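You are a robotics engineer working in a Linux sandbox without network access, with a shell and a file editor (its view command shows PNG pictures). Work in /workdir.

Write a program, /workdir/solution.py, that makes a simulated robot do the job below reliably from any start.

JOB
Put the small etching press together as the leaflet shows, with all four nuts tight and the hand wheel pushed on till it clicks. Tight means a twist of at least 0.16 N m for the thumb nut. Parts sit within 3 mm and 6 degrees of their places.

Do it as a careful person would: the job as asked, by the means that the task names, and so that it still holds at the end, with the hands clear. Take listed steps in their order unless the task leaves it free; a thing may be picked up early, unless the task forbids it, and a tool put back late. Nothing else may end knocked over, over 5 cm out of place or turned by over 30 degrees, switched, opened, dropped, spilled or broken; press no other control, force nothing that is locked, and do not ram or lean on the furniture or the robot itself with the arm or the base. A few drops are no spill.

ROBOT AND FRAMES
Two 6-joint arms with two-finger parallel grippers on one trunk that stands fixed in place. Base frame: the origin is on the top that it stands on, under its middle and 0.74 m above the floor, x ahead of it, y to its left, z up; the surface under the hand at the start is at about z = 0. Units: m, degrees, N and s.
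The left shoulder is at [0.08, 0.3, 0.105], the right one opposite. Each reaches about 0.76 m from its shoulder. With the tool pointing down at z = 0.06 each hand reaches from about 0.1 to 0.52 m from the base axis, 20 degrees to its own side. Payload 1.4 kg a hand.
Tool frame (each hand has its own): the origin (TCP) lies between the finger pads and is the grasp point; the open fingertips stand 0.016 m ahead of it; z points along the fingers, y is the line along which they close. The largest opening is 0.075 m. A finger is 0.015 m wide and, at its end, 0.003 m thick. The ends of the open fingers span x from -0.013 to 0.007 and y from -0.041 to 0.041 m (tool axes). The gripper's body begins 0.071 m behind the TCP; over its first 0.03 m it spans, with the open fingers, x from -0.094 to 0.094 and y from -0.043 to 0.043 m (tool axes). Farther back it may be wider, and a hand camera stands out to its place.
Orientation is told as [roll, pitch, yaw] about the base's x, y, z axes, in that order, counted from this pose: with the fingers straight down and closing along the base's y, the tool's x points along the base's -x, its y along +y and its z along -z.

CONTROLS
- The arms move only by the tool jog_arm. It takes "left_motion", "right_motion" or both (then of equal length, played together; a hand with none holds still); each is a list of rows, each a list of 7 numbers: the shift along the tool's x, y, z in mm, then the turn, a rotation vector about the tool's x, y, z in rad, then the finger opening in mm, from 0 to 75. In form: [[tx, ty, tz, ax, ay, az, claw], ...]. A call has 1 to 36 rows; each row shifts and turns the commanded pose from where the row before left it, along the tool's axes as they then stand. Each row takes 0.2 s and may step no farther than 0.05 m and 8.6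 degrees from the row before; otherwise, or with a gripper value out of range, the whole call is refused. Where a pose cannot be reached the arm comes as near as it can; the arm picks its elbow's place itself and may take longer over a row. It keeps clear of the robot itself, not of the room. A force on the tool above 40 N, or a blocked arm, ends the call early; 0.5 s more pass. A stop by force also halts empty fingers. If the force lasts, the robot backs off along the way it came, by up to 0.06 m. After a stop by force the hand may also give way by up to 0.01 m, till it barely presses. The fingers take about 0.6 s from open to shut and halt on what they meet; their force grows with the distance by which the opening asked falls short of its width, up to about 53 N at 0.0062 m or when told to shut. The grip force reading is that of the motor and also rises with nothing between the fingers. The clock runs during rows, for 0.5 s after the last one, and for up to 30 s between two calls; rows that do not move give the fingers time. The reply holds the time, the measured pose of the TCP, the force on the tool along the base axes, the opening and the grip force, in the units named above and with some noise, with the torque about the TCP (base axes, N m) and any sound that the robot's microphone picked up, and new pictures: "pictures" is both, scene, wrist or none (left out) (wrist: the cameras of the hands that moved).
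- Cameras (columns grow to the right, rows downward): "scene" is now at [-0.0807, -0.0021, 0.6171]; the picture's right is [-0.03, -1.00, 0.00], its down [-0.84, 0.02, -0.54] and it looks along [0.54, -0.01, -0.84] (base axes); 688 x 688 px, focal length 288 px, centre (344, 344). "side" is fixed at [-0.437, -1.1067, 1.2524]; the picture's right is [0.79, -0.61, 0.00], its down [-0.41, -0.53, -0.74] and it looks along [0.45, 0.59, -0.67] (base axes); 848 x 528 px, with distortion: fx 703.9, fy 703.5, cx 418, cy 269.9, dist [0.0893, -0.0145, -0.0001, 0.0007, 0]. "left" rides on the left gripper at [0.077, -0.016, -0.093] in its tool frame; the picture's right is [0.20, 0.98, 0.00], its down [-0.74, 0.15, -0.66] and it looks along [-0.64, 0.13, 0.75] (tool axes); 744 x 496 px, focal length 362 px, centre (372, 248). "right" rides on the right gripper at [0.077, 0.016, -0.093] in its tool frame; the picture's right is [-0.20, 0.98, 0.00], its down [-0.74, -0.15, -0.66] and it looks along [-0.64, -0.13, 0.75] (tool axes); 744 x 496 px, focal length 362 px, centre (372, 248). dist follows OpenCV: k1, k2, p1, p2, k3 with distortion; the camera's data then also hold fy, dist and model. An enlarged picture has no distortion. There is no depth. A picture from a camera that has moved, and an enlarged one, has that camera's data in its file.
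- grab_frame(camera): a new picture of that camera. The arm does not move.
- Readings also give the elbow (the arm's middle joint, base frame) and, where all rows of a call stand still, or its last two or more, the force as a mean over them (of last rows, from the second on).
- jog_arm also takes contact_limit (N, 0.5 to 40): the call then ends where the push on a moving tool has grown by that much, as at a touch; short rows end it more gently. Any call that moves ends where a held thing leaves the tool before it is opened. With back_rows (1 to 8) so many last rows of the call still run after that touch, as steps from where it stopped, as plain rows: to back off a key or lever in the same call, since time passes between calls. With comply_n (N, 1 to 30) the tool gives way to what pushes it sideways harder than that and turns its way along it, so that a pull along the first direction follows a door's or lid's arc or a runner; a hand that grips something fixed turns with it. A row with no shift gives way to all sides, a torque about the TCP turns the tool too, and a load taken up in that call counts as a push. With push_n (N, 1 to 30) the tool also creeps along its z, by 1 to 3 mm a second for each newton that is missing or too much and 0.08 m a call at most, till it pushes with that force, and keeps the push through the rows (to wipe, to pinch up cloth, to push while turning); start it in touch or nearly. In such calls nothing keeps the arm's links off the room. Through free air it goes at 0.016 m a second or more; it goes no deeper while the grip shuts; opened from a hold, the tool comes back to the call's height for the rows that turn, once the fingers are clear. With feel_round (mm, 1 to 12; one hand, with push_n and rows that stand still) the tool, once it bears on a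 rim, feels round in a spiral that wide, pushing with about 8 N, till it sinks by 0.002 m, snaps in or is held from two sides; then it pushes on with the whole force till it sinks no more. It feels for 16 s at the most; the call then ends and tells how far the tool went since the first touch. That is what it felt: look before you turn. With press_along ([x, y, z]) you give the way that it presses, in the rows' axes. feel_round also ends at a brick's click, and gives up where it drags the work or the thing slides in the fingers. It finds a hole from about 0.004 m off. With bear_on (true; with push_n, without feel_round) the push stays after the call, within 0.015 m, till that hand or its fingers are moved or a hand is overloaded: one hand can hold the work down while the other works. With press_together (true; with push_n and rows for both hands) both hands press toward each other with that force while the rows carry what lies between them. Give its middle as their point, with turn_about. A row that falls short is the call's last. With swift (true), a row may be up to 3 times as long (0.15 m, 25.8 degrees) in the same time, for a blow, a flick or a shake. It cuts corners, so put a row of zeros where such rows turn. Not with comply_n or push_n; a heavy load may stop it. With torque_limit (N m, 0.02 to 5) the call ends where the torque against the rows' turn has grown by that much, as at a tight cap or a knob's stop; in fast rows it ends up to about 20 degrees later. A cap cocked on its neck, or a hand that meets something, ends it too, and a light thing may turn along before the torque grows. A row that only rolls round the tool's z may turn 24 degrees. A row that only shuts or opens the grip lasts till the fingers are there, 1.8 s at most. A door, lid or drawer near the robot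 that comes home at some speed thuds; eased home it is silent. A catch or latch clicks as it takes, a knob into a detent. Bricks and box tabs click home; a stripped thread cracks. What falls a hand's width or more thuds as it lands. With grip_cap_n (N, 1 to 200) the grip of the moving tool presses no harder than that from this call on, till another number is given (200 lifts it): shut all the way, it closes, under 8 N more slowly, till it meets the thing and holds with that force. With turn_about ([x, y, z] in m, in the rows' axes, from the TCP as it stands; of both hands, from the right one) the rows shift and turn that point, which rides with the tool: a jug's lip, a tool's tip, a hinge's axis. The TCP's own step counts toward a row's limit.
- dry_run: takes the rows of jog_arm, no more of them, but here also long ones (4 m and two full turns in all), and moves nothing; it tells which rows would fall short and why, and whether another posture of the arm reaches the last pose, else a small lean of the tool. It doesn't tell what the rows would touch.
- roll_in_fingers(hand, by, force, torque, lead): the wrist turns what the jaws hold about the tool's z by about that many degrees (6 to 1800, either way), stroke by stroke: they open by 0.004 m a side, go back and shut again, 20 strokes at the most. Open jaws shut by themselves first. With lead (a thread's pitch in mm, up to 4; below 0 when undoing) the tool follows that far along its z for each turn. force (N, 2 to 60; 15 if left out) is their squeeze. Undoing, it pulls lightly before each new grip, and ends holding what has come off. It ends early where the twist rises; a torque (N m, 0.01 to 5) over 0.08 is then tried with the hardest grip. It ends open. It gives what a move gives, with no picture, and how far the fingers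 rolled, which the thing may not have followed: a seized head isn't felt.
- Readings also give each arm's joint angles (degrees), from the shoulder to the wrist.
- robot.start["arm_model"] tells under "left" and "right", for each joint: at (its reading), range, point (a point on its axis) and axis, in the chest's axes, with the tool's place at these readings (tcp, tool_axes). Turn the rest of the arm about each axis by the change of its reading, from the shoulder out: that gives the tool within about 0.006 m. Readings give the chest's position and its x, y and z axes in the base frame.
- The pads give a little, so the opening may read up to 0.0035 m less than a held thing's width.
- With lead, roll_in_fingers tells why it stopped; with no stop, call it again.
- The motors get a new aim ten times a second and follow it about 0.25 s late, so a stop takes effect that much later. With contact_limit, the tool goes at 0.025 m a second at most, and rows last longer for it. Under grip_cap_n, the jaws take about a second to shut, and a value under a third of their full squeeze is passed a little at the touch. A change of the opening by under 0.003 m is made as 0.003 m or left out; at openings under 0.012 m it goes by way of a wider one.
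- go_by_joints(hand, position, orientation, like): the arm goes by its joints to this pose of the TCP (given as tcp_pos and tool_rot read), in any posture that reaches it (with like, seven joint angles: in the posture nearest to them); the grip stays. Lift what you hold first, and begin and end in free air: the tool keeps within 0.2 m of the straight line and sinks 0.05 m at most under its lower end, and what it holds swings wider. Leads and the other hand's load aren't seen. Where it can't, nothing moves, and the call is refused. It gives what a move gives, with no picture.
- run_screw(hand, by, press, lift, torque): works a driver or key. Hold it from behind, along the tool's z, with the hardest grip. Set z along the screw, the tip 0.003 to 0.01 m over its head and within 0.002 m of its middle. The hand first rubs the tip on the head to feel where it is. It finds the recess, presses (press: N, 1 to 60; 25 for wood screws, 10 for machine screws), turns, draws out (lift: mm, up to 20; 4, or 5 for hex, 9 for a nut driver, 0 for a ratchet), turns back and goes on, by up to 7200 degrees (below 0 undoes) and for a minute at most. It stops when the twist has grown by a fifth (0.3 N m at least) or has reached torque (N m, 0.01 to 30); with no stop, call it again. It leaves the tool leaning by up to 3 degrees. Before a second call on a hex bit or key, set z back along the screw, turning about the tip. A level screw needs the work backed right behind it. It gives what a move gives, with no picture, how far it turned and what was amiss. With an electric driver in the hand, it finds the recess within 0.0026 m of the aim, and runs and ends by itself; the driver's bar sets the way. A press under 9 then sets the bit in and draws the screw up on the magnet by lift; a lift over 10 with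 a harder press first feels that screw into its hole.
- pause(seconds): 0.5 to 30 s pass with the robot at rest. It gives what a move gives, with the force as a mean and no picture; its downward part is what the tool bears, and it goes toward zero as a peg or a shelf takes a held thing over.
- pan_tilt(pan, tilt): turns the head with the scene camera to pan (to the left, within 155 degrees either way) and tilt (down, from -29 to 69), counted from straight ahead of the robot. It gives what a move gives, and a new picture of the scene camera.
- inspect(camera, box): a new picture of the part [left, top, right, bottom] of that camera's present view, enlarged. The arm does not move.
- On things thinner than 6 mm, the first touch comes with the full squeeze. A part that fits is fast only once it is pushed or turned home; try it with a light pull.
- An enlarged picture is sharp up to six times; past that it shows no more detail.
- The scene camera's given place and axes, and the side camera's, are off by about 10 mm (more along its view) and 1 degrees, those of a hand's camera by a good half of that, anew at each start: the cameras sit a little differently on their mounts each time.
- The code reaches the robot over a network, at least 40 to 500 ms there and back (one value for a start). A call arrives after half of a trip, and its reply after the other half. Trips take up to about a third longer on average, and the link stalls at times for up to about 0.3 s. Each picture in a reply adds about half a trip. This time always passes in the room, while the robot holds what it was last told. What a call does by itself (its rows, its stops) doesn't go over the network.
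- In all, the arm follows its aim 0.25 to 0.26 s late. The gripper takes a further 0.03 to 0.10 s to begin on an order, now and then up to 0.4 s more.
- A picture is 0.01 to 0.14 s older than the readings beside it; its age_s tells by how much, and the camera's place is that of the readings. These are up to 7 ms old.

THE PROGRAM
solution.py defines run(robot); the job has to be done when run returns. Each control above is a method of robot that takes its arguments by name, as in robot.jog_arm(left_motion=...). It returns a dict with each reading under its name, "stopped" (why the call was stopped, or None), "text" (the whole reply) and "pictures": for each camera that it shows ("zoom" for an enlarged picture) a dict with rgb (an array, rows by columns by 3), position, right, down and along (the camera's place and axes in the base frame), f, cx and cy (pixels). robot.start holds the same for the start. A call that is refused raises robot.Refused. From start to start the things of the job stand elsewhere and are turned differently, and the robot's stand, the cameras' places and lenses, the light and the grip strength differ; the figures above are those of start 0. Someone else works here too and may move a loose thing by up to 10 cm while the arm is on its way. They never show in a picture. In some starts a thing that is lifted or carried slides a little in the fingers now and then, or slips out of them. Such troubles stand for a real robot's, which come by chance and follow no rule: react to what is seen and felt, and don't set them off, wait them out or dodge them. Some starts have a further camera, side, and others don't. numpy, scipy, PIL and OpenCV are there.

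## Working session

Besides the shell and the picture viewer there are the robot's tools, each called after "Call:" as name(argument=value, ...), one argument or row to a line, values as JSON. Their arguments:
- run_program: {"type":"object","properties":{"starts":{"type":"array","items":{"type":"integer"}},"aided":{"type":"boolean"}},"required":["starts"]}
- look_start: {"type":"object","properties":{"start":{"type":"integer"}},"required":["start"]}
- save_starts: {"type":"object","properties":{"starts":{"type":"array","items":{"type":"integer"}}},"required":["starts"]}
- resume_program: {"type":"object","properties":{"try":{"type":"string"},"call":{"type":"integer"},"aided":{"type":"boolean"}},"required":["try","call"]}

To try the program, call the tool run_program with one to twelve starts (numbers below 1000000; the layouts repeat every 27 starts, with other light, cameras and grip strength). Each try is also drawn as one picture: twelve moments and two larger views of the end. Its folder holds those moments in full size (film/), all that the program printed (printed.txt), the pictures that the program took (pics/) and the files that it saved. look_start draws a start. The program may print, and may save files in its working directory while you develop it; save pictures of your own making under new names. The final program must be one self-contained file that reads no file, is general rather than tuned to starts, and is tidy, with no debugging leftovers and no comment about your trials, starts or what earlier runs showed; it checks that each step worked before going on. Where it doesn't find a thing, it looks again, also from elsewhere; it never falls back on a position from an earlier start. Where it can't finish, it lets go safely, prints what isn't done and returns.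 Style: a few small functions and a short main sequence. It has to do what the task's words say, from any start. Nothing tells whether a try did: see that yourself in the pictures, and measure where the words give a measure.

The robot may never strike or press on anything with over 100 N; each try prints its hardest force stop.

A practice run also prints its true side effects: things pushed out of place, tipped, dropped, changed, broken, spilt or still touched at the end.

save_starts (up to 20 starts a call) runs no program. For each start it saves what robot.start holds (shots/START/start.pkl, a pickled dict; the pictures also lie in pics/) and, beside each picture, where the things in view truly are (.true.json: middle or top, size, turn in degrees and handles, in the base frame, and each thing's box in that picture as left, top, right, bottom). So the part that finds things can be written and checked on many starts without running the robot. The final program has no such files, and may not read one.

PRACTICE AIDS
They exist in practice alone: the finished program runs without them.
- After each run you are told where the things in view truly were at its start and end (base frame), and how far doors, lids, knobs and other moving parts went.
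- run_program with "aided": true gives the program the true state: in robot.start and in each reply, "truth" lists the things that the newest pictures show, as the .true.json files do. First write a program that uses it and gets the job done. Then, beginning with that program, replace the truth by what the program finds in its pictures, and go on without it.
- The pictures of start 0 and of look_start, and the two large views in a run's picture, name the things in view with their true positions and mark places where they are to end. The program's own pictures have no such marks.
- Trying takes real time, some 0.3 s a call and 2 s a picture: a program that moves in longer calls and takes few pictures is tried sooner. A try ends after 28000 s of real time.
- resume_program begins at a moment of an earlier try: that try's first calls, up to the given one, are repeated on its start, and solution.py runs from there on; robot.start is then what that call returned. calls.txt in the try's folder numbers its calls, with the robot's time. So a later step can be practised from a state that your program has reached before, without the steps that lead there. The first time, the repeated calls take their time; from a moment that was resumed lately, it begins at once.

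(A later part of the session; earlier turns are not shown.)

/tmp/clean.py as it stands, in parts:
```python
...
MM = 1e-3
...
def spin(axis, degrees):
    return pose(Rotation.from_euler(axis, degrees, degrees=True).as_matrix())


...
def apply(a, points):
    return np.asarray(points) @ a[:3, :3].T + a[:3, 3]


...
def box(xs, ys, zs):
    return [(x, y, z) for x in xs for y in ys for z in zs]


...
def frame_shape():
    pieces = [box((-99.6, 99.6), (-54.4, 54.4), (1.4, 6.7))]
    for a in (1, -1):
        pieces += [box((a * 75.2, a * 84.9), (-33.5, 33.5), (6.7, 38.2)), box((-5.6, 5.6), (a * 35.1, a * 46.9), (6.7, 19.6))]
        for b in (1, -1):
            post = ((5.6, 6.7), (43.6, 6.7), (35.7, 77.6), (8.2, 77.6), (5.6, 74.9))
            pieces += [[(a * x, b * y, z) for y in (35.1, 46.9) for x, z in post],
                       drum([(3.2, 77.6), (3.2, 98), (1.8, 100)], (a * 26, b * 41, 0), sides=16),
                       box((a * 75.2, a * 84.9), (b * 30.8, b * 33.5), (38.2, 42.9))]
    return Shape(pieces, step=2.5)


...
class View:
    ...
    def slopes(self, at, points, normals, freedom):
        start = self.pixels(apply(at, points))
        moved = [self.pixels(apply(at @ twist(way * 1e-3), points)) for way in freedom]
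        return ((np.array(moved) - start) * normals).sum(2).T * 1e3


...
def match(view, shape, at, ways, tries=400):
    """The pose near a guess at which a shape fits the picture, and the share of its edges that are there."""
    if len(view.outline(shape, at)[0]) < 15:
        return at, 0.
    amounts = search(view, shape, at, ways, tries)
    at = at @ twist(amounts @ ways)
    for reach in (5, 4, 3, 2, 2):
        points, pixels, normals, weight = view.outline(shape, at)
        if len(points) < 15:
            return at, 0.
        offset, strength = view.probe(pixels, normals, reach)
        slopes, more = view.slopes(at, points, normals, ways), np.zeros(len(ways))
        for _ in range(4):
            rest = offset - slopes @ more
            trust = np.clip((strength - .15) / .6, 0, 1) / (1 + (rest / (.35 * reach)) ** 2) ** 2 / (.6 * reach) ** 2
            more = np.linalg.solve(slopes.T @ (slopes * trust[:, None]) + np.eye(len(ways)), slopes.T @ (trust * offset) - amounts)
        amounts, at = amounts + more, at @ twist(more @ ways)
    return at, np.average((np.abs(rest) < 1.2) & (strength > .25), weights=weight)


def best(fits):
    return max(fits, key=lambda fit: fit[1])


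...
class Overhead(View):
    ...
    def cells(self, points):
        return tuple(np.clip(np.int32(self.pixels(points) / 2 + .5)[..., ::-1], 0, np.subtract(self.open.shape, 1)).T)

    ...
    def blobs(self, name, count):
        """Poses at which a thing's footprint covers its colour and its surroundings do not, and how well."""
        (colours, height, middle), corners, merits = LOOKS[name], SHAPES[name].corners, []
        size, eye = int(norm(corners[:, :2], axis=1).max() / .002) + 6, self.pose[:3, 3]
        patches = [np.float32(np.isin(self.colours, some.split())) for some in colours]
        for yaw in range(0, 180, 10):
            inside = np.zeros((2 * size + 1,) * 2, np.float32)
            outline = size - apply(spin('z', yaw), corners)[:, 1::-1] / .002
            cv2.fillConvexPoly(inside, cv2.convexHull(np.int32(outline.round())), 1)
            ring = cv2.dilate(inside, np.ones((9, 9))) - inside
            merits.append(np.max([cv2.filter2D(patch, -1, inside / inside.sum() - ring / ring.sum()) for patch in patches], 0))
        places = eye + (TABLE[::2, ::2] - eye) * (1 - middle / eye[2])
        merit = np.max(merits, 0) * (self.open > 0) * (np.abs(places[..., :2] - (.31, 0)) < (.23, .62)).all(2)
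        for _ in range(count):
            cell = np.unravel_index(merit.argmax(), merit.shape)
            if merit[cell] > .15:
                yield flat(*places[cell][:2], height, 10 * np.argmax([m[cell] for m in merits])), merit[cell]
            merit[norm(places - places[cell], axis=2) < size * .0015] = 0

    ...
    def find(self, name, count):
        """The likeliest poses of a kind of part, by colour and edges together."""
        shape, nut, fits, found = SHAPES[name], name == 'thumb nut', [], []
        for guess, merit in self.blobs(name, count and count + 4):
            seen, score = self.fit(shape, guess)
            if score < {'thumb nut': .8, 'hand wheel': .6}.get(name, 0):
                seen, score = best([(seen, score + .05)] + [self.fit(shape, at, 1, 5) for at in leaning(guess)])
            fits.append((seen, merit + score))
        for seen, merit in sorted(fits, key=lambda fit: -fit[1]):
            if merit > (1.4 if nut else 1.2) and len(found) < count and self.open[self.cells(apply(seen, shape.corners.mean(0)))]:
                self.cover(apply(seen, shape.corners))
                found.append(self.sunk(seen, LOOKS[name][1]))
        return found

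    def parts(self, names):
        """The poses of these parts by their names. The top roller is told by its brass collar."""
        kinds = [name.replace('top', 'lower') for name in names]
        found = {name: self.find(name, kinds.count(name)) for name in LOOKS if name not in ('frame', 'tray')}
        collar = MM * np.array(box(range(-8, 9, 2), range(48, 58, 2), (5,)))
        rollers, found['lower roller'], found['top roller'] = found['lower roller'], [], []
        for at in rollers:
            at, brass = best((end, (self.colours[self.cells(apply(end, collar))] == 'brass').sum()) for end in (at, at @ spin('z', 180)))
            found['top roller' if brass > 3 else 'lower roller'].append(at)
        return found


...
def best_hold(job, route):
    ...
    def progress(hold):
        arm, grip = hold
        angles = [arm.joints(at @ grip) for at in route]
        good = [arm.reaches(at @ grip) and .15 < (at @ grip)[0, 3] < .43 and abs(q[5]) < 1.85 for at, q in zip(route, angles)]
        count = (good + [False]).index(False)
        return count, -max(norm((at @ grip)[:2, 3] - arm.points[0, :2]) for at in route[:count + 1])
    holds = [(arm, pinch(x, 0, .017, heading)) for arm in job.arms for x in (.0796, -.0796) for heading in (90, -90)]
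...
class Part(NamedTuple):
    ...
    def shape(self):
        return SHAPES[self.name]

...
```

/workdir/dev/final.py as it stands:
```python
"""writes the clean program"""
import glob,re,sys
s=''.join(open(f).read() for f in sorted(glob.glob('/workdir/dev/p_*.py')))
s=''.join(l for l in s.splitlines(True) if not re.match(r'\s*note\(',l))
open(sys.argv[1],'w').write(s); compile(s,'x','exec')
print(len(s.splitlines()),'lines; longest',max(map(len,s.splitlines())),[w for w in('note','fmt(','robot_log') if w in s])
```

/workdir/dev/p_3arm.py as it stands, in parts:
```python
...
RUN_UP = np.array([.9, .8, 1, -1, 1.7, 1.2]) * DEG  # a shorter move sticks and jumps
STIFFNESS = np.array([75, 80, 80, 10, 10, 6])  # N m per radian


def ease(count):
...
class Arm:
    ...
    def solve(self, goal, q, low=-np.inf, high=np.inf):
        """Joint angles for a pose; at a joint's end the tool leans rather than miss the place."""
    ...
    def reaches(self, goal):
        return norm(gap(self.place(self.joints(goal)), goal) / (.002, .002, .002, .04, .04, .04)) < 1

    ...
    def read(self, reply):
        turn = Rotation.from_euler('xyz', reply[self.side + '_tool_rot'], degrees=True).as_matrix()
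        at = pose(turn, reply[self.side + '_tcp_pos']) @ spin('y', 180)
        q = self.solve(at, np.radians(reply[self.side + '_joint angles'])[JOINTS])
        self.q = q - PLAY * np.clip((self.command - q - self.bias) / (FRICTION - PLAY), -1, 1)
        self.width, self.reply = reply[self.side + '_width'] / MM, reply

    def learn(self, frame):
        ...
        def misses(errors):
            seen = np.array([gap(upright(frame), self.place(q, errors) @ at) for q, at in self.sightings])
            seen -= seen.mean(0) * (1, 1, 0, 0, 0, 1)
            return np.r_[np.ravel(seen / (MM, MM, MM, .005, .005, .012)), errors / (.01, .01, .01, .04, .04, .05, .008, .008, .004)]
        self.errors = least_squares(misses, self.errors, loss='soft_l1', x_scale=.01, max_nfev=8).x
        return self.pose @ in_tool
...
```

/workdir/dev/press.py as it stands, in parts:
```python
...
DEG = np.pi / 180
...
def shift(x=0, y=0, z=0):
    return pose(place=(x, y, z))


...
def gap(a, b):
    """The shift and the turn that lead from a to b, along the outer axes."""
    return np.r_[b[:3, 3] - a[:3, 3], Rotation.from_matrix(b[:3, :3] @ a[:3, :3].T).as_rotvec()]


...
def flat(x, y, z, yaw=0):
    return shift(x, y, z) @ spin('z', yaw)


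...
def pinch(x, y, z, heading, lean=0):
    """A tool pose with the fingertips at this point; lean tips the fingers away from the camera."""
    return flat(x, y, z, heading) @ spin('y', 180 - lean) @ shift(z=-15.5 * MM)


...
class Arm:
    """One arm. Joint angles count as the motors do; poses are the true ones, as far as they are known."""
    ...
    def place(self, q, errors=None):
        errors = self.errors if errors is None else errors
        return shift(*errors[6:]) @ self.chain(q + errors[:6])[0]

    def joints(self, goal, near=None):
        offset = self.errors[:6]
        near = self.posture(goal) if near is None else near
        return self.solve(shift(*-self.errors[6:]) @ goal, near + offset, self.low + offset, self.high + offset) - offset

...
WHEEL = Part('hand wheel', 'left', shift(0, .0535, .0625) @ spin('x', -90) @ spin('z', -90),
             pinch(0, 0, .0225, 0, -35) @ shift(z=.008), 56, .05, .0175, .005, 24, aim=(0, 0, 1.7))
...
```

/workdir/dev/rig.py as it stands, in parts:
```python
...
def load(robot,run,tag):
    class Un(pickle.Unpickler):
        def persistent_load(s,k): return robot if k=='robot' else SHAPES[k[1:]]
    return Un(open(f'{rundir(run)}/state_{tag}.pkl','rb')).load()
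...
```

```bash
cd /workdir/dev; python3 - <<'E'
def sub(f,a,b):
    s=open(f).read(); assert s.count(a)==1,(f,a,s.count(a)); open(f,'w').write(s.replace(a,b))
sub('p_1geo.py',"        pieces += [box((a * 75.2, a * 84.9), (-33.5, 33.5), (6.7, 38.2)), box((-5.6, 5.6)","        pieces += [box((a * 75.2, a * 84.9), (-33.5, 33.5), (6.7, 38.2)),\n                   box((-5.6, 5.6)")
sub('p_2vis.py',"            more = np.linalg.solve(slopes.T @ (slopes * trust[:, None]) + np.eye(len(ways)), slopes.T @ (trust * offset) - amounts)\n",
"            stiffness = slopes.T @ (slopes * trust[:, None]) + np.eye(len(ways))\n            more = np.linalg.solve(stiffness, slopes.T @ (trust * offset) - amounts)\n")
sub('p_3arm.py',"            return np.r_[np.ravel(seen / (MM, MM, MM, .005, .005, .012)), errors / (.01, .01, .01, .04, .04, .05, .008, .008, .004)]\n",
"            return np.r_[np.ravel(seen / (MM, MM, MM, .005, .005, .012)), errors / LIKELY_ERRORS]\n")
sub('p_3arm.py',"# N m per radian\n","# N m per radian\nLIKELY_ERRORS = (.01, .01, .01, .04, .04, .05, .008, .008, .004)  # of the joints' zeros and the shoulder's place\n")
sub('p_4find.py',"            merits.append(np.max([cv2.filter2D(patch, -1, inside / inside.sum() - ring / ring.sum()) for patch in patches], 0))\n",
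"            kernel = inside / inside.sum() - ring / ring.sum()\n            merits.append(np.max([cv2.filter2D(patch, -1, kernel) for patch in patches], 0))\n")
sub('p_4find.py',"            if merit > (1.4 if nut else 1.2) and len(found) < count and self.open[self.cells(apply(seen, shape.corners.mean(0)))]:\n",
"            free = self.open[self.cells(apply(seen, shape.corners.mean(0)))]\n            if free and merit > (1.4 if nut else 1.2) and len(found) < count:\n")
sub('p_4find.py',"            at, brass = best((end, (self.colours[self.cells(apply(end, collar))] == 'brass').sum()) for end in (at, at @ spin('z', 180)))\n",
"            ends = (at, at @ spin('z', 180))\n            at, brass = best((end, (self.colours[self.cells(apply(end, collar))] == 'brass').sum()) for end in ends)\n")
sub('p_5job.py',"        good = [arm.reaches(at @ grip) and .15 < (at @ grip)[0, 3] < .43 and abs(q[5]) < 1.85 for at, q in zip(route, angles)]\n",
"        good = [arm.reaches(at @ grip) and .15 < (at @ grip)[0, 3] < .43 and abs(q[5]) < 1.85\n                for at, q in zip(route, angles)]\n")
E
python3 build.py; python3 final.py /tmp/clean.py; cp full.py ../solution.py
```

```text
1333 lines; longest 124 []
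```

Call:
run_program(
  starts=[14,15,16,17,18,19],
)

```text
start 14: the program crashed; ended at 19 s after 12 calls; force stops 0; side effects: none; picture: runs/033_start14/film.png
truly, at the start (base frame, m): press frame middle [0.361, 0.091, 0.05], turned 102.0 degrees; lower roller middle [0.328, 0.294, 0.019], turned -88.0 degrees; bed plate middle [0.445, 0.369, 0.016], turned -88.0 degrees; felt pad middle [0.295, -0.14, 0.015], turned -90.0 degrees; top roller middle [0.316, 0.369, 0.019], turned -88.0 degrees; bearing bar middle [0.375, -0.12, 0.016], turned -90.0 degrees; bearing bar middle [0.44, -0.12, 0.016], turned -90.0 degrees; thumb nut middle [0.41, -0.198, 0.012], turned 28.0 degrees; thumb nut middle [0.258, -0.334, 0.007], turned -159.0 degrees; thumb nut middle [0.463, -0.288, 0.012], turned -122.0 degrees; thumb nut middle [0.378, -0.359, 0.007], turned 138.0 degrees; hand wheel middle [0.228, -0.261, 0.015], turned -46.0 degrees; roller tray middle [0.37, 0.366, 0.007], turned -88.0 degrees; fittings tray middle [0.365, -0.18, 0.008], turned -90.0 degrees; yellow t-shirt middle [0.603, -0.321, 0.032], its own corners (two of the hem, then the upper outer ends) [[0.524, -0.325, 0.001], [0.596, -0.317, 0.001], [0.652, -0.419, 0.001], [0.548, -0.244, 0.001]], the middle of its top edge [0.687, -0.343, 0.005], 21% lying open; press leaflet middle [0.62, 0.09, 0.133], turned -90.0 degrees
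truly, at the end (base frame, m): press frame middle [0.361, 0.091, 0.05], turned 102.0 degrees; lower roller middle [0.328, 0.294, 0.019], turned -88.0 degrees; bed plate middle [0.445, 0.369, 0.016], turned -88.0 degrees; felt pad middle [0.295, -0.14, 0.015], turned -90.0 degrees; top roller middle [0.316, 0.369, 0.019], turned -88.0 degrees; bearing bar middle [0.375, -0.12, 0.016], turned -90.0 degrees; bearing bar middle [0.44, -0.12, 0.016], turned -90.0 degrees; thumb nut middle [0.41, -0.198, 0.012], turned 28.0 degrees; thumb nut middle [0.258, -0.334, 0.007], turned -159.0 degrees; thumb nut middle [0.463, -0.288, 0.012], turned -122.0 degrees; thumb nut middle [0.378, -0.359, 0.007], turned 138.0 degrees; hand wheel middle [0.228, -0.261, 0.015], turned -46.0 degrees; roller tray middle [0.37, 0.366, 0.007], turned -88.0 degrees
Traceback (most recent call last):
  File "solution.py", line 5, in run
    P.run(robot); report(P.last_job)
    ~~~~~^^^^^^^
  File "/workdir/runs/033_start14/press.py", line 1342, in run
    persist(place_frame, job)
    ~~~~~~~^^^^^^^^^^^^^^^^^^
  File "/workdir/dev/rig.py", line 118, in persist
    raw(step,job); tag=step.__name__+(str(11-len(job.todo)) if step is P.mount else '')
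    ~~~^^^^^^^^^^
  File "/workdir/runs/033_start14/press.py", line 1311, in persist
    return step(job)
  File "/workdir/runs/033_start14/press.py", line 928, in place_frame
    note('FRAME', fmt(miss), tr(robot_log, 'press frame'))
                             ~~^^^^^^^^^^^^^^^^^^^^^^^^^^
  File "/workdir/dev/rig.py", line 74, in tr
    def tr(robot,name): return [(t['centre'],t['yaw'],t['tilt']) for t in robot.truth if name in t['name']]
                                                                          ^^^^^^^^^^^
TypeError: 'function' object is not iterable

start 15: the program crashed; ended at 21 s after 12 calls; force stops 0; side effects: none; picture: runs/033_start15/film.png
truly, at the start (base frame, m): press frame middle [0.261, 0.185, 0.05], turned -107.0 degrees; lower roller middle [0.225, 0.397, 0.019], turned -87.0 degrees; bed plate middle [0.34, 0.474, 0.016], turned -87.0 degrees; felt pad middle [0.195, -0.04, 0.015], turned -90.0 degrees; top roller middle [0.211, 0.471, 0.019], turned -87.0 degrees; bearing bar middle [0.275, -0.02, 0.016], turned -90.0 degrees; bearing bar middle [0.34, -0.02, 0.016], turned -90.0 degrees; thumb nut middle [0.345, -0.166, 0.012], turned -119.0 degrees; thumb nut middle [0.351, -0.119, 0.012], turned 27.0 degrees; thumb nut middle [0.288, -0.283, 0.007], turned 21.0 degrees; thumb nut middle [0.377, -0.251, 0.007], turned 19.0 degrees; hand wheel middle [0.088, -0.058, 0.015], turned 104.0 degrees; press leaflet middle [0.52, 0.19, 0.133], turned -90.0 degrees; yellow t-shirt middle [0.503, -0.221, 0.032], its own corners (two of the hem, then the upper outer ends) [[0.424, -0.225, 0.001], [0.496, -0.217, 0.001], [0.552, -0.319, 0.001], [0.448, -0.144, 0.001]], the middle of its top edge [0.587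, -0.243, 0.005], 21% lying open; roller tray middle [0.265, 0.47, 0.007], turned -87.0 degrees; fittings tray middle [0.265, -0.08, 0.008], turned -90.0 degrees
truly, at the end (base frame, m): press frame middle [0.261, 0.185, 0.05], turned -107.0 degrees; lower roller middle [0.225, 0.397, 0.019], turned -87.0 degrees; bed plate middle [0.34, 0.474, 0.016], turned -87.0 degrees; felt pad middle [0.195, -0.04, 0.015], turned -90.0 degrees; top roller middle [0.211, 0.471, 0.019], turned -87.0 degrees; bearing bar middle [0.275, -0.02, 0.016], turned -90.0 degrees; bearing bar middle [0.34, -0.02, 0.016], turned -90.0 degrees; thumb nut middle [0.345, -0.166, 0.012], turned -119.0 degrees; thumb nut middle [0.351, -0.119, 0.012], turned 27.0 degrees; thumb nut middle [0.288, -0.283, 0.007], turned 21.0 degrees; thumb nut middle [0.377, -0.251, 0.007], turned 19.0 degrees; hand wheel middle [0.088, -0.058, 0.015], turned 104.0 degrees; roller tray middle [0.265, 0.47, 0.007], turned -87.0 degrees
Traceback (most recent call last):
  File "solution.py", line 5, in run
    P.run(robot); report(P.last_job)
    ~~~~~^^^^^^^
  File "/workdir/runs/033_start15/press.py", line 1342, in run
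    persist(place_frame, job)
    ~~~~~~~^^^^^^^^^^^^^^^^^^
  File "/workdir/dev/rig.py", line 118, in persist
    raw(step,job); tag=step.__name__+(str(11-len(job.todo)) if step is P.mount else '')
    ~~~^^^^^^^^^^
  File "/workdir/runs/033_start15/press.py", line 1311, in persist
    return step(job)
  File "/workdir/runs/033_start15/press.py", line 928, in place_frame
    note('FRAME', fmt(miss), tr(robot_log, 'press frame'))
                             ~~^^^^^^^^^^^^^^^^^^^^^^^^^^
  File "/workdir/dev/rig.py", line 74, in tr
    def tr(robot,name): return [(t['centre'],t['yaw'],t['tilt']) for t in robot.truth if name in t['name']]
                                                                          ^^^^^^^^^^^
TypeError: 'function' object is not iterable

start 16: the program crashed; ended at 21 s after 12 calls; force stops 0; side effects: none; picture: runs/033_start16/film.png
truly, at the start (base frame, m): press frame middle [0.333, 0.134, 0.05], turned 9.0 degrees; lower roller middle [0.328, 0.388, 0.019], turned -89.0 degrees; bed plate middle [0.446, 0.46, 0.016], turned -89.0 degrees; felt pad middle [0.295, -0.04, 0.015], turned -90.0 degrees; top roller middle [0.317, 0.462, 0.019], turned -89.0 degrees; bearing bar middle [0.375, -0.02, 0.016], turned -90.0 degrees; bearing bar middle [0.44, -0.02, 0.016], turned -90.0 degrees; thumb nut middle [0.457, -0.267, 0.007], turned -61.0 degrees; thumb nut middle [0.361, -0.097, 0.012], turned -123.0 degrees; thumb nut middle [0.445, -0.105, 0.012], turned -90.0 degrees; thumb nut middle [0.468, -0.159, 0.012], turned -170.0 degrees; hand wheel middle [0.219, -0.165, 0.015], turned -156.0 degrees; roller tray middle [0.371, 0.459, 0.007], turned -89.0 degrees; press leaflet middle [0.611, 0.213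, 0.133], turned -90.0 degrees; yellow t-shirt middle [0.603, -0.221, 0.032], its own corners (two of the hem, then the upper outer ends) [[0.524, -0.225, 0.001], [0.596, -0.217, 0.001], [0.652, -0.319, 0.001], [0.548, -0.144, 0.001]], the middle of its top edge [0.687, -0.243, 0.005], 21% lying open; fittings tray middle [0.365, -0.08, 0.008], turned -90.0 degrees
truly, at the end (base frame, m): press frame middle [0.333, 0.134, 0.05], turned 9.0 degrees; lower roller middle [0.328, 0.388, 0.019], turned -89.0 degrees; bed plate middle [0.446, 0.46, 0.016], turned -89.0 degrees; felt pad middle [0.295, -0.04, 0.015], turned -90.0 degrees; top roller middle [0.317, 0.462, 0.019], turned -89.0 degrees; bearing bar middle [0.375, -0.02, 0.016], turned -90.0 degrees; bearing bar middle [0.44, -0.02, 0.016], turned -90.0 degrees; thumb nut middle [0.457, -0.267, 0.007], turned -61.0 degrees; thumb nut middle [0.361, -0.097, 0.012], turned -123.0 degrees; thumb nut middle [0.445, -0.105, 0.012], turned -90.0 degrees; thumb nut middle [0.468, -0.159, 0.012], turned -170.0 degrees; hand wheel middle [0.219, -0.165, 0.015], turned -156.0 degrees; roller tray middle [0.371, 0.459, 0.007], turned -89.0 degrees
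Traceback (most recent call last):
  File "solution.py", line 5, in run
    P.run(robot); report(P.last_job)
    ~~~~~^^^^^^^
  File "/workdir/runs/033_start16/press.py", line 1342, in run
    persist(place_frame, job)
    ~~~~~~~^^^^^^^^^^^^^^^^^^
  File "/workdir/dev/rig.py", line 118, in persist
    raw(step,job); tag=step.__name__+(str(11-len(job.todo)) if step is P.mount else '')
    ~~~^^^^^^^^^^
  File "/workdir/runs/033_start16/press.py", line 1311, in persist
    return step(job)
  File "/workdir/runs/033_start16/press.py", line 928, in place_frame
    note('FRAME', fmt(miss), tr(robot_log, 'press frame'))
                             ~~^^^^^^^^^^^^^^^^^^^^^^^^^^
  File "/workdir/dev/rig.py", line 74, in tr
    def tr(robot,name): return [(t['centre'],t['yaw'],t['tilt']) for t in robot.truth if name in t['name']]
                                                                          ^^^^^^^^^^^
TypeError: 'function' object is not iterable

start 17: the program crashed; ended at 23 s after 12 calls; force stops 0; side effects: none; picture: runs/033_start17/film.png
truly, at the start (base frame, m): press frame middle [0.338, 0.011, 0.05], turned -9.0 degrees; lower roller middle [0.323, 0.173, 0.019], turned -89.0 degrees; bed plate middle [0.441, 0.246, 0.016], turned -89.0 degrees; felt pad middle [0.295, -0.24, 0.015], turned -90.0 degrees; top roller middle [0.312, 0.248, 0.019], turned -89.0 degrees; bearing bar middle [0.375, -0.22, 0.016], turned -90.0 degrees; bearing bar middle [0.44, -0.22, 0.016], turned -90.0 degrees; thumb nut middle [0.417, -0.32, 0.012], turned 83.0 degrees; thumb nut middle [0.382, -0.476, 0.007], turned 94.0 degrees; thumb nut middle [0.401, -0.389, 0.012], turned -140.0 degrees; thumb nut middle [0.358, -0.317, 0.012],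 turned -173.0 degrees; hand wheel middle [0.26, -0.364, 0.02], turned -113.0 degrees; fittings tray middle [0.365, -0.28, 0.008], turned -90.0 degrees; roller tray middle [0.366, 0.244, 0.007], turned -89.0 degrees; yellow t-shirt middle [0.603, -0.421, 0.032], its own corners (two of the hem, then the upper outer ends) [[0.524, -0.425, 0.001], [0.596, -0.417, 0.001], [0.652, -0.519, 0.001], [0.548, -0.344, 0.001]], the middle of its top edge [0.687, -0.443, 0.005], 21% lying open; fern print tea towel middle [0.614, 0.422, 0.029], its own corners [[0.506, 0.454, 0.001], [0.582, 0.358, 0.001], [0.649, 0.361, 0.001], [0.599, 0.512, 0.001]], 22% lying open
truly, at the end (base frame, m): press frame middle [0.338, 0.011, 0.05], turned -9.0 degrees; lower roller middle [0.323, 0.173, 0.019], turned -89.0 degrees; bed plate middle [0.441, 0.246, 0.016], turned -89.0 degrees; felt pad middle [0.295, -0.24, 0.015], turned -90.0 degrees; top roller middle [0.312, 0.248, 0.019], turned -89.0 degrees; bearing bar middle [0.375, -0.22, 0.016], turned -90.0 degrees; bearing bar middle [0.44, -0.22, 0.016], turned -90.0 degrees; thumb nut middle [0.417, -0.32, 0.012], turned 83.0 degrees; thumb nut middle [0.382, -0.476, 0.007], turned 94.0 degrees; thumb nut middle [0.401, -0.389, 0.012], turned -140.0 degrees; thumb nut middle [0.358, -0.317, 0.012], turned -173.0 degrees; hand wheel middle [0.26, -0.364, 0.02], turned -113.0 degrees; fittings tray middle [0.365, -0.28, 0.008], turned -90.0 degrees
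Traceback (most recent call last):
  File "solution.py", line 5, in run
    P.run(robot); report(P.last_job)
    ~~~~~^^^^^^^
  File "/workdir/runs/033_start17/press.py", line 1342, in run
    persist(place_frame, job)
    ~~~~~~~^^^^^^^^^^^^^^^^^^
  File "/workdir/dev/rig.py", line 118, in persist
    raw(step,job); tag=step.__name__+(str(11-len(job.todo)) if step is P.mount else '')
    ~~~^^^^^^^^^^
  File "/workdir/runs/033_start17/press.py", line 1311, in persist
    return step(job)
  File "/workdir/runs/033_start17/press.py", line 928, in place_frame
    note('FRAME', fmt(miss), tr(robot_log, 'press frame'))
                             ~~^^^^^^^^^^^^^^^^^^^^^^^^^^
  File "/workdir/dev/rig.py", line 74, in tr
    def tr(robot,name): return [(t['centre'],t['yaw'],t['tilt']) for t in robot.truth if name in t['name']]
                                                                          ^^^^^^^^^^^
TypeError: 'function' object is not iterable

start 18: the program crashed; ended at 20 s after 12 calls; force stops 0; side effects: none; picture: runs/033_start18/film.png
truly, at the start (base frame, m): press frame middle [0.389, -0.009, 0.05], turned -103.0 degrees; lower roller middle [0.32, 0.19, 0.019], turned -90.0 degrees; bed plate middle [0.44, 0.26, 0.016], turned -90.0 degrees; felt pad middle [0.295, -0.236, 0.015], turned -89.0 degrees; top roller middle [0.31, 0.265, 0.019], turned -90.0 degrees; bearing bar middle [0.374, -0.215, 0.016], turned -89.0 degrees; bearing bar middle [0.439, -0.214, 0.016], turned -89.0 degrees; thumb nut middle [0.458, -0.368, 0.012], turned -178.0 degrees; thumb nut middle [0.287, -0.437, 0.007], turned -16.0 degrees; thumb nut middle [0.454, -0.336, 0.012], turned -53.0 degrees; thumb nut middle [0.391, -0.464, 0.007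], turned 25.0 degrees; hand wheel middle [0.258, -0.338, 0.02], turned -167.0 degrees; roller tray middle [0.365, 0.26, 0.007], turned -90.0 degrees; fittings tray middle [0.365, -0.275, 0.008], turned -89.0 degrees; yellow t-shirt middle [0.603, -0.421, 0.032], its own corners (two of the hem, then the upper outer ends) [[0.524, -0.425, 0.001], [0.596, -0.417, 0.001], [0.652, -0.519, 0.001], [0.548, -0.344, 0.001]], the middle of its top edge [0.687, -0.443, 0.005], 21% lying open; fern print tea towel middle [0.614, 0.422, 0.029], its own corners [[0.506, 0.454, 0.001], [0.582, 0.358, 0.001], [0.649, 0.361, 0.001], [0.599, 0.512, 0.001]], 22% lying open
truly, at the end (base frame, m): press frame middle [0.389, -0.009, 0.05], turned -103.0 degrees; lower roller middle [0.32, 0.19, 0.019], turned -90.0 degrees; bed plate middle [0.44, 0.26, 0.016], turned -90.0 degrees; felt pad middle [0.295, -0.236, 0.015], turned -89.0 degrees; top roller middle [0.31, 0.265, 0.019], turned -90.0 degrees; bearing bar middle [0.374, -0.215, 0.016], turned -89.0 degrees; bearing bar middle [0.439, -0.214, 0.016], turned -89.0 degrees; thumb nut middle [0.458, -0.368, 0.012], turned -178.0 degrees; thumb nut middle [0.287, -0.437, 0.007], turned -16.0 degrees; thumb nut middle [0.454, -0.336, 0.012], turned -53.0 degrees; thumb nut middle [0.391, -0.464, 0.007], turned 25.0 degrees; hand wheel middle [0.258, -0.338, 0.02], turned -167.0 degrees; fittings tray middle [0.365, -0.275, 0.008], turned -89.0 degrees; roller tray middle [0.365, 0.26, 0.007], turned -90.0 degrees
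Traceback (most recent call last):
  File "solution.py", line 5, in run
    P.run(robot); report(P.last_job)
    ~~~~~^^^^^^^
  File "/workdir/runs/033_start18/press.py", line 1342, in run
    persist(place_frame, job)
    ~~~~~~~^^^^^^^^^^^^^^^^^^
  File "/workdir/dev/rig.py", line 118, in persist
    raw(step,job); tag=step.__name__+(str(11-len(job.todo)) if step is P.mount else '')
    ~~~^^^^^^^^^^
  File "/workdir/runs/033_start18/press.py", line 1311, in persist
    return step(job)
  File "/workdir/runs/033_start18/press.py", line 928, in place_frame
    note('FRAME', fmt(miss), tr(robot_log, 'press frame'))
                             ~~^^^^^^^^^^^^^^^^^^^^^^^^^^
  File "/workdir/dev/rig.py", line 74, in tr
    def tr(robot,name): return [(t['centre'],t['yaw'],t['tilt']) for t in robot.truth if name in t['name']]
                                                                          ^^^^^^^^^^^
TypeError: 'function' object is not iterable

start 19: the program crashed; ended at 23 s after 12 calls; force stops 0; side effects: none; picture: runs/033_start19/film.png
truly, at the start (base frame, m): press frame middle [0.345, -0.062, 0.05], turned 99.0 degrees; lower roller middle [0.315, 0.136, 0.019], turned -94.0 degrees; bed plate middle [0.44, 0.197, 0.016], turned -94.0 degrees; felt pad middle [0.295, -0.29, 0.015], turned -90.0 degrees; top roller middle [0.311, 0.212, 0.019], turned -94.0 degrees; bearing bar middle [0.375, -0.27, 0.016], turned -90.0 degrees; bearing bar middle [0.44, -0.27, 0.016], turned -90.0 degrees; thumb nut middle [0.444, -0.366, 0.012], turned 21.0 degrees; thumb nut middle [0.41, -0.474, 0.007], turned -4.0 degrees; thumb nut middle [0.298, -0.553, 0.007], turned -15.0 degrees; thumb nut middle [0.406, -0.537, 0.007],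 turned -170.0 degrees; hand wheel middle [0.296, -0.424, 0.02], turned 135.0 degrees; roller tray middle [0.365, 0.203, 0.007], turned -94.0 degrees; fern print tea towel middle [0.614, 0.372, 0.029], its own corners [[0.506, 0.404, 0.001], [0.582, 0.308, 0.001], [0.649, 0.311, 0.001], [0.599, 0.462, 0.001]], 22% lying open; fittings tray middle [0.365, -0.33, 0.008], turned -90.0 degrees; press leaflet middle [0.618, -0.063, 0.133], turned -91.0 degrees
truly, at the end (base frame, m): press frame middle [0.345, -0.062, 0.05], turned 99.0 degrees; lower roller middle [0.315, 0.136, 0.019], turned -94.0 degrees; bed plate middle [0.44, 0.197, 0.016], turned -94.0 degrees; felt pad middle [0.295, -0.29, 0.015], turned -90.0 degrees; top roller middle [0.311, 0.212, 0.019], turned -94.0 degrees; bearing bar middle [0.375, -0.27, 0.016], turned -90.0 degrees; bearing bar middle [0.44, -0.27, 0.016], turned -90.0 degrees; thumb nut middle [0.444, -0.366, 0.012], turned 21.0 degrees; thumb nut middle [0.41, -0.474, 0.007], turned -4.0 degrees; thumb nut middle [0.298, -0.553, 0.007], turned -15.0 degrees; thumb nut middle [0.406, -0.537, 0.007], turned -170.0 degrees; hand wheel middle [0.296, -0.424, 0.02], turned 135.0 degrees; fittings tray middle [0.365, -0.33, 0.008], turned -90.0 degrees
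Traceback (most recent call last):
  File "solution.py", line 5, in run
    P.run(robot); report(P.last_job)
    ~~~~~^^^^^^^
  File "/workdir/runs/033_start19/press.py", line 1342, in run
    persist(place_frame, job)
    ~~~~~~~^^^^^^^^^^^^^^^^^^
  File "/workdir/dev/rig.py", line 118, in persist
    raw(step,job); tag=step.__name__+(str(11-len(job.todo)) if step is P.mount else '')
    ~~~^^^^^^^^^^
  File "/workdir/runs/033_start19/press.py", line 1311, in persist
    return step(job)
  File "/workdir/runs/033_start19/press.py", line 928, in place_frame
    note('FRAME', fmt(miss), tr(robot_log, 'press frame'))
                             ~~^^^^^^^^^^^^^^^^^^^^^^^^^^
  File "/workdir/dev/rig.py", line 74, in tr
    def tr(robot,name): return [(t['centre'],t['yaw'],t['tilt']) for t in robot.truth if name in t['name']]
                                                                          ^^^^^^^^^^^
TypeError: 'function' object is not iterable
```

```bash
cd /workdir/dev; python3 - <<'E'
def sub(f,a,b):
    s=open(f).read(); assert s.count(a)==1,(f,a,s.count(a)); open(f,'w').write(s.replace(a,b))
sub('rig.py',"for t in robot.truth if name in t['name']]","for t in robot.__dict__.get('truth') or [] if name in t['name']]")
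E
grep -n "truth" kin.py; ls ../shots; python3 - <<'E'
import json,glob
for s in range(27):
    T={}
    for f in glob.glob(f'/workdir/shots/{s}/pics/*.true.json'):
        d=json.load(open(f)); d=d if isinstance(d,list) else d.get('things',d)
        for t in d: T.setdefault(t['name'],t)
    if T: print(s,*[f"{k[:8]} {[round(v*1e3) for v in (T[k].get('centre') or T[k].get('middle'))[:2]]} {T[k].get('yaw')}" for k in('press frame','fittings tray','roller tray','hand wheel') if k in T],sep=' | ')
E
grep -h "FRAME" ../runs/033*/notes.txt | head; grep -h SURVEY ../runs/033*/notes.txt | cut -c1-400
```

```text
48:        if r.get('truth'): s.truth=r['truth']
83:    """call number -> picture dict (file, cam, reply, truth) for a logged run"""
88:            out[n]=dict(p,file=f'{d}/im/{n:04d}_{k}.jpg',cam=kw.get('camera',k),reply=last,truth=r.get('truth'))
0
1
10
11
12
13
2
3
4
5
6
7
8
9
0 | press fr [338, 38] -142.0 | fittings [365, -230] -90.0 | roller t [374, 318] -93.0 | hand whe [259, -312] -92.0
1 | press fr [375, 21] -160.0 | fittings [365, -280] -90.0 | roller t [369, 272] -87.0 | hand whe [303, -384] -105.0
2 | press fr [415, -25] -117.0 | fittings [365, -280] -90.0 | roller t [368, 249] -87.0 | hand whe [186, -281] 138.0
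3 | press fr [380, 16] -17.0 | fittings [365, -280] -90.0 | roller t [370, 250] -91.0 | hand whe [300, -360] -90.0
4 | press fr [353, -67] 136.0 | fittings [365, -330] -90.0 | roller t [367, 208] -89.0 | hand whe [208, -394] 135.0
5 | press fr [355, -47] -168.0 | fittings [369, -285] -91.0 | roller t [370, 218] -91.0 | hand whe [179, -305] -83.0
6 | press fr [348, -15] -84.0 | fittings [365, -280] -90.0 | roller t [365, 260] -90.0 | hand whe [300, -360] -90.0
7 | press fr [384, -3] 171.0 | fittings [365, -280] -90.0 | roller t [366, 217] -92.0 | hand whe [228, -387] 18.0
8 | press fr [363, 16] 17.0 | fittings [360, -261] -86.0 | roller t [365, 260] -90.0 | hand whe [279, -360] 18.0
9 | press fr [358, -5] 172.0 | fittings [365, -280] -90.0 | roller t [374, 270] -89.0 | hand whe [222, -259] -7.0
10 | press fr [391, 37] 114.0 | fittings [365, -230] -90.0 | roller t [368, 303] -91.0 | hand whe [211, -341] -50.0
11 | press fr [288, 86] -120.0 | fittings [315, -180] -90.0 | roller t [317, 362] -88.0 | hand whe [112, -160] -136.0
12 | press fr [377, 46] 160.0 | fittings [365, -230] -90.0 | roller t [365, 287] -87.0 | hand whe [210, -336] 54.0
13 | press fr [358, 9] 179.0 | fittings [363, -279] -95.0 | roller t [367, 252] -86.0 | hand whe [299, -385] -30.0
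12 SURVEY [360.1 93.4 0.0 | 0.0 0.0 -76.5] [0.0 0.0 0.0 | 0.0 0.0 0.0] 2 {'bed plate': [[437.0, 371.0]], 'felt': [[299.0, -138.0]], 'hand wheel': [[233.0, -258.0]], 'bearing bar': [[379.0, -116.0], [444.0, -115.0]], 'lower roller': [[322.0, 294.0]], 'thumb nut': [[264.0, -331.0], [385.0, -355.0], [418.0, -195.0], [474.0, -285.0]], 'top roller': [[318.0, 369.0]]}
12 SURVEY [258.0 168.1 0.0 | 0.0 0.0 72.1] [0.0 0.0 0.0 | 0.0 0.0 0.0] 2 {'bed plate': [[342.0, 453.0]], 'felt': [[190.0, -50.0]], 'hand wheel': [[86.0, -66.0]], 'bearing bar': [[269.0, -32.0], [332.0, -33.0]], 'lower roller': [[224.0, 373.0], [221.0, 446.0]], 'thumb nut': [[364.0, -258.0], [337.0, -176.0], [277.0, -287.0], [343.0, -130.0]]}
12 SURVEY [342.2 138.1 0.0 | -0.0 -0.0 -171.1] [0.0 0.0 0.0 | 0.0 0.0 0.0] 2 {'bed plate': [[455.0, 471.0]], 'felt': [[305.0, -42.0]], 'hand wheel': [[226.0, -168.0]], 'bearing bar': [[454.0, -20.0], [387.0, -20.0]], 'lower roller': [[337.0, 397.0]], 'thumb nut': [[375.0, -99.0], [463.0, -108.0], [472.0, -274.0], [487.0, -164.0]], 'top roller': [[334.0, 474.0]]}
12 SURVEY [351.6 10.1 0.0 | 0.0 0.0 171.1] [0.0 0.0 0.0 | 0.0 0.0 0.0] 2 {'bed plate': [[460.0, 252.0]], 'felt': [[307.0, -245.0]], 'hand wheel': [[271.0, -372.0]], 'bearing bar': [[388.0, -225.0], [455.0, -226.0]], 'lower roller': [[340.0, 177.0]], 'thumb nut': [[372.0, -325.0], [433.0, -328.0], [392.0, -482.0], [416.0, -398.0]], 'top roller': [[339.0, 254.0]]}
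12 SURVEY [385.3 -21.9 0.0 | 0.0 0.0 78.0] [0.0 0.0 0.0 | 0.0 0.0 0.0] 2 {'bed plate': [[434.0, 256.0]], 'felt': [[291.0, -257.0]], 'hand wheel': [[253.0, -368.0]], 'bearing bar': [[441.0, -237.0], [373.0, -238.0]], 'lower roller': [[313.0, 183.0]], 'thumb nut': [[284.0, -468.0], [392.0, -497.0], [466.0, -399.0], [461.0, -365.0]], 'top roller': [[313.0, 260.0]]}
12 SURVEY [360.1 -51.9 0.0 | 0.0 0.0 -81.5] [0.0 0.0 0.0 | 0.0 0.0 0.0] 2 {'bed plate': [[463.0, 213.0]], 'felt': [[305.0, -280.0]], 'hand wheel': [[305.0, -416.0]], 'bearing bar': [[454.0, -263.0], [387.0, -262.0]], 'lower roller': [[334.0, 150.0]], 'thumb nut': [[458.0, -360.0], [411.0, -525.0], [302.0, -539.0], [416.0, -464.0]], 'top roller': [[342.0, 227.0]]}
```

View /workdir/runs/033_start15/film.png

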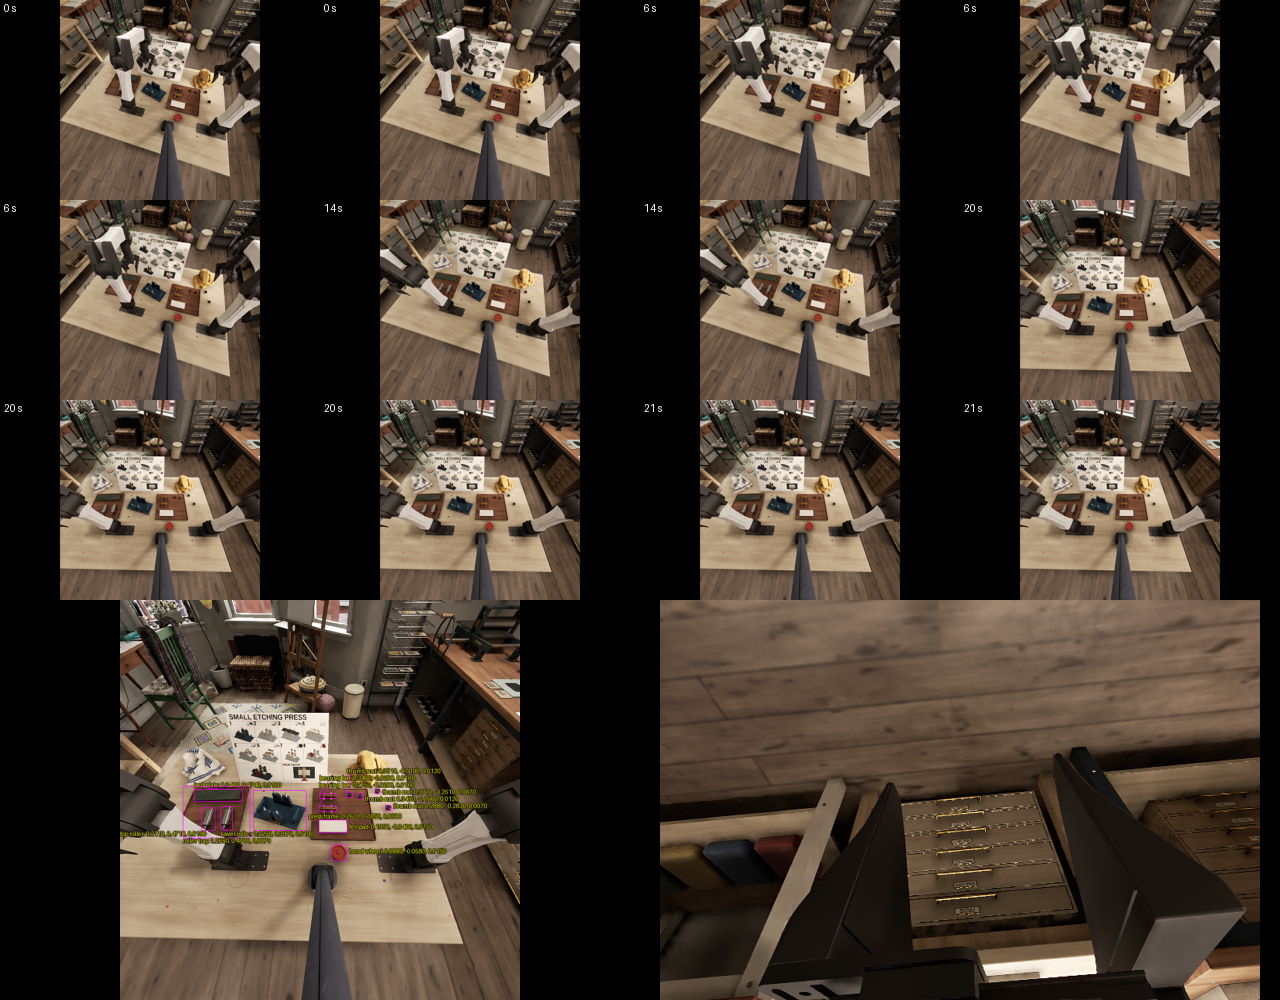

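```bash
cd /workdir/dev
cat > rm1.py <<'E'
import pickle,types
from press import *
st=pickle.load(open('/workdir/shots/0/start.pkl','rb')); rob=types.SimpleNamespace(start=st)
L,R=Arm(rob,'left'),Arm(rob,'right')
if __name__=='__main__':
    for a in (L,R): print(np.degrees(a.low).round(),np.degrees(a.high).round(),a.axes.round(1).tolist(),a.points.round(3).tolist())
    touch=pinch(0,-.0505,.056,90,55)
    def show(a,g):
        q=a.joints(g); m=gap(a.place(q),g); return f"{np.degrees(q).round().astype(int).tolist()} {norm(m[:3])*1e3:.0f}mm {norm(m[3:])/DEG:.0f}d"
    for x,y,yaw in [(.195,-.03,0),(.195,.005,0),(.2,.05,0),(.2,.105,0),(.24,.105,0),(.28,.105,0),(.32,.11,0),(.24,.125,15),(.28,.125,15),(.28,.14,30),(.24,.125,-15)]:
        F=flat(x,y,0,yaw); print((x,y,yaw),'wheel',show(L,F@WHEEL.seat@shift(z=.02)@WHEEL.grip),'| back',show(R,F@touch))
E
python3 rm1.py
```

```text
[-146.  -86.    4.  -86.    4. -116.] [170. 116. 172.  86. 176. 116.] [[0.0, 0.0, -1.0], [0.0, 1.0, 0.0], [0.0, 1.0, 0.0], [0.0, 1.0, 0.0], [1.0, -0.0, -0.0], [0.0, 0.0, 1.0]] [[0.06, 0.3, 0.064], [0.08, 0.3, 0.105], [0.191, 0.298, 0.344], [0.443, 0.295, 0.355], [0.483, 0.295, 0.281], [0.443, 0.294, 0.246]]
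[-146.  -86.    4.  -86.    4. -116.] [170. 116. 172.  86. 176. 116.] [[0.0, 0.0, 1.0], [-0.0, 1.0, 0.0], [-0.0, 1.0, 0.0], [-0.0, 1.0, 0.0], [-1.0, -0.0, 0.0], [-0.0, 0.0, -1.0]] [[0.06, -0.3, 0.064], [0.08, -0.3, 0.105], [0.194, -0.299, 0.343], [0.445, -0.297, 0.363], [0.484, -0.296, 0.288], [0.444, -0.296, 0.253]]
(0.195, -0.03, 0) wheel [41, -30, 152, 14, 52, -34] 0mm 0d | back [35, -33, 153, 20, 48, -39] 0mm 0d
(0.195, 0.005, 0) wheel [31, -35, 153, 25, 46, -43] 0mm 0d | back [44, -27, 152, 10, 54, -31] 0mm 0d
(0.2, 0.05, 0) wheel [15, -34, 150, 43, 38, -65] 0mm 0d | back [51, -17, 147, 2, 59, -25] 0mm 0d
(0.2, 0.105, 0) wheel [-7, -24, 145, 69, 36, -103] 0mm 0d | back [59, -6, 139, -4, 65, -19] 0mm 0d
(0.24, 0.105, 0) wheel [-6, -14, 139, 64, 35, -100] 0mm 0d | back [52, -1, 134, -1, 60, -24] 0mm 0d
(0.28, 0.105, 0) wheel [-5, -5, 131, 61, 35, -98] 0mm 0d | back [46, 5, 127, 2, 56, -29] 0mm 0d
(0.32, 0.11, 0) wheel [-5, 4, 123, 61, 35, -99] 0mm 0d | back [42, 12, 119, 6, 53, -32] 0mm 0d
(0.24, 0.125, 15) wheel [-14, -32, 149, 62, 35, -88] 0mm 0d | back [49, 11, 119, 12, 47, -41] 0mm 0d
(0.28, 0.125, 15) wheel [-11, -22, 144, 52, 35, -82] 0mm 0d | back [44, 17, 111, 18, 44, -46] 0mm 0d
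(0.28, 0.14, 30) wheel [-12, -44, 154, 46, 39, -61] 0mm 0d | back [43, 31, 88, 43, 37, -68] 0mm 0d
(0.24, 0.125, -15) wheel [-6, 1, 125, 75, 42, -116] 0mm 6d | back [62, -1, 136, -9, 80, -7] 0mm 0d
```

```bash
cd /workdir/dev; cat ov.py | head -30; python3 - <<'E'
import glob,cv2,numpy as np
fs=sorted(glob.glob('/workdir/runs/030_start65/im/*zoom*')); print(len(fs),fs[-8:])
a=sorted(glob.glob('/workdir/runs/033_start15/im/*zoom*'))
ims=[cv2.resize(cv2.imread(f),(640,640)) for f in (a[1],fs[-3])]
cv2.imwrite('/tmp/m.png',(255*(np.hstack(ims)/255.)**.7).astype(np.uint8))
E
```

```text
"""ov.py RUN n: overhead of the three tiles that end at call n, with truth of nuts"""
from rig import *; from plot import grid
def table_of(run,n):
    L={k:r for k,_,_,r in load_log(rundir(run)) if n-2<=k<=n}; V=[]; T={}
    for k,r in L.items():
        p=dict(r['pictures']['zoom']); p['rgb']=cv2.imread(f'{rundir(run)}/im/{k:04d}_zoom.jpg')[...,::-1].copy(); V.append(View(p))
        for t in r.get('truth') or []: T[t['name'],tuple(t['centre'])]=t
    return Overhead(V),list(T.values())
if __name__=='__main__':
    ims=[]
    for a in sys.argv[1:]:
        run,n=a.split('@'); t,T=table_of(run,int(n)); im=np.ascontiguousarray((255*(t.rgb/255.)**.7).astype(np.uint8))
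        for x in T:
            if 'nut' in x['name'] and x['centre'][2]<.05: print(a,x['centre'],x.get('tilt')); cv2.circle(im,tuple(int(v) for v in t.pixels(np.array(x['centre']))),30,(255,0,0),1)
        ims.append(np.ascontiguousarray(im[:,620:]))
    grid(ims,2)
16 ['/workdir/runs/030_start65/im/0472_zoom.jpg', '/workdir/runs/030_start65/im/0778_zoom.jpg', '/workdir/runs/030_start65/im/0779_zoom.jpg', '/workdir/runs/030_start65/im/0780_zoom.jpg', '/workdir/runs/030_start65/im/0784_zoom.jpg', '/workdir/runs/030_start65/im/0785_zoom.jpg', '/workdir/runs/030_start65/im/0786_zoom.jpg', '/workdir/runs/030_start65/im/1054_zoom.jpg']
```

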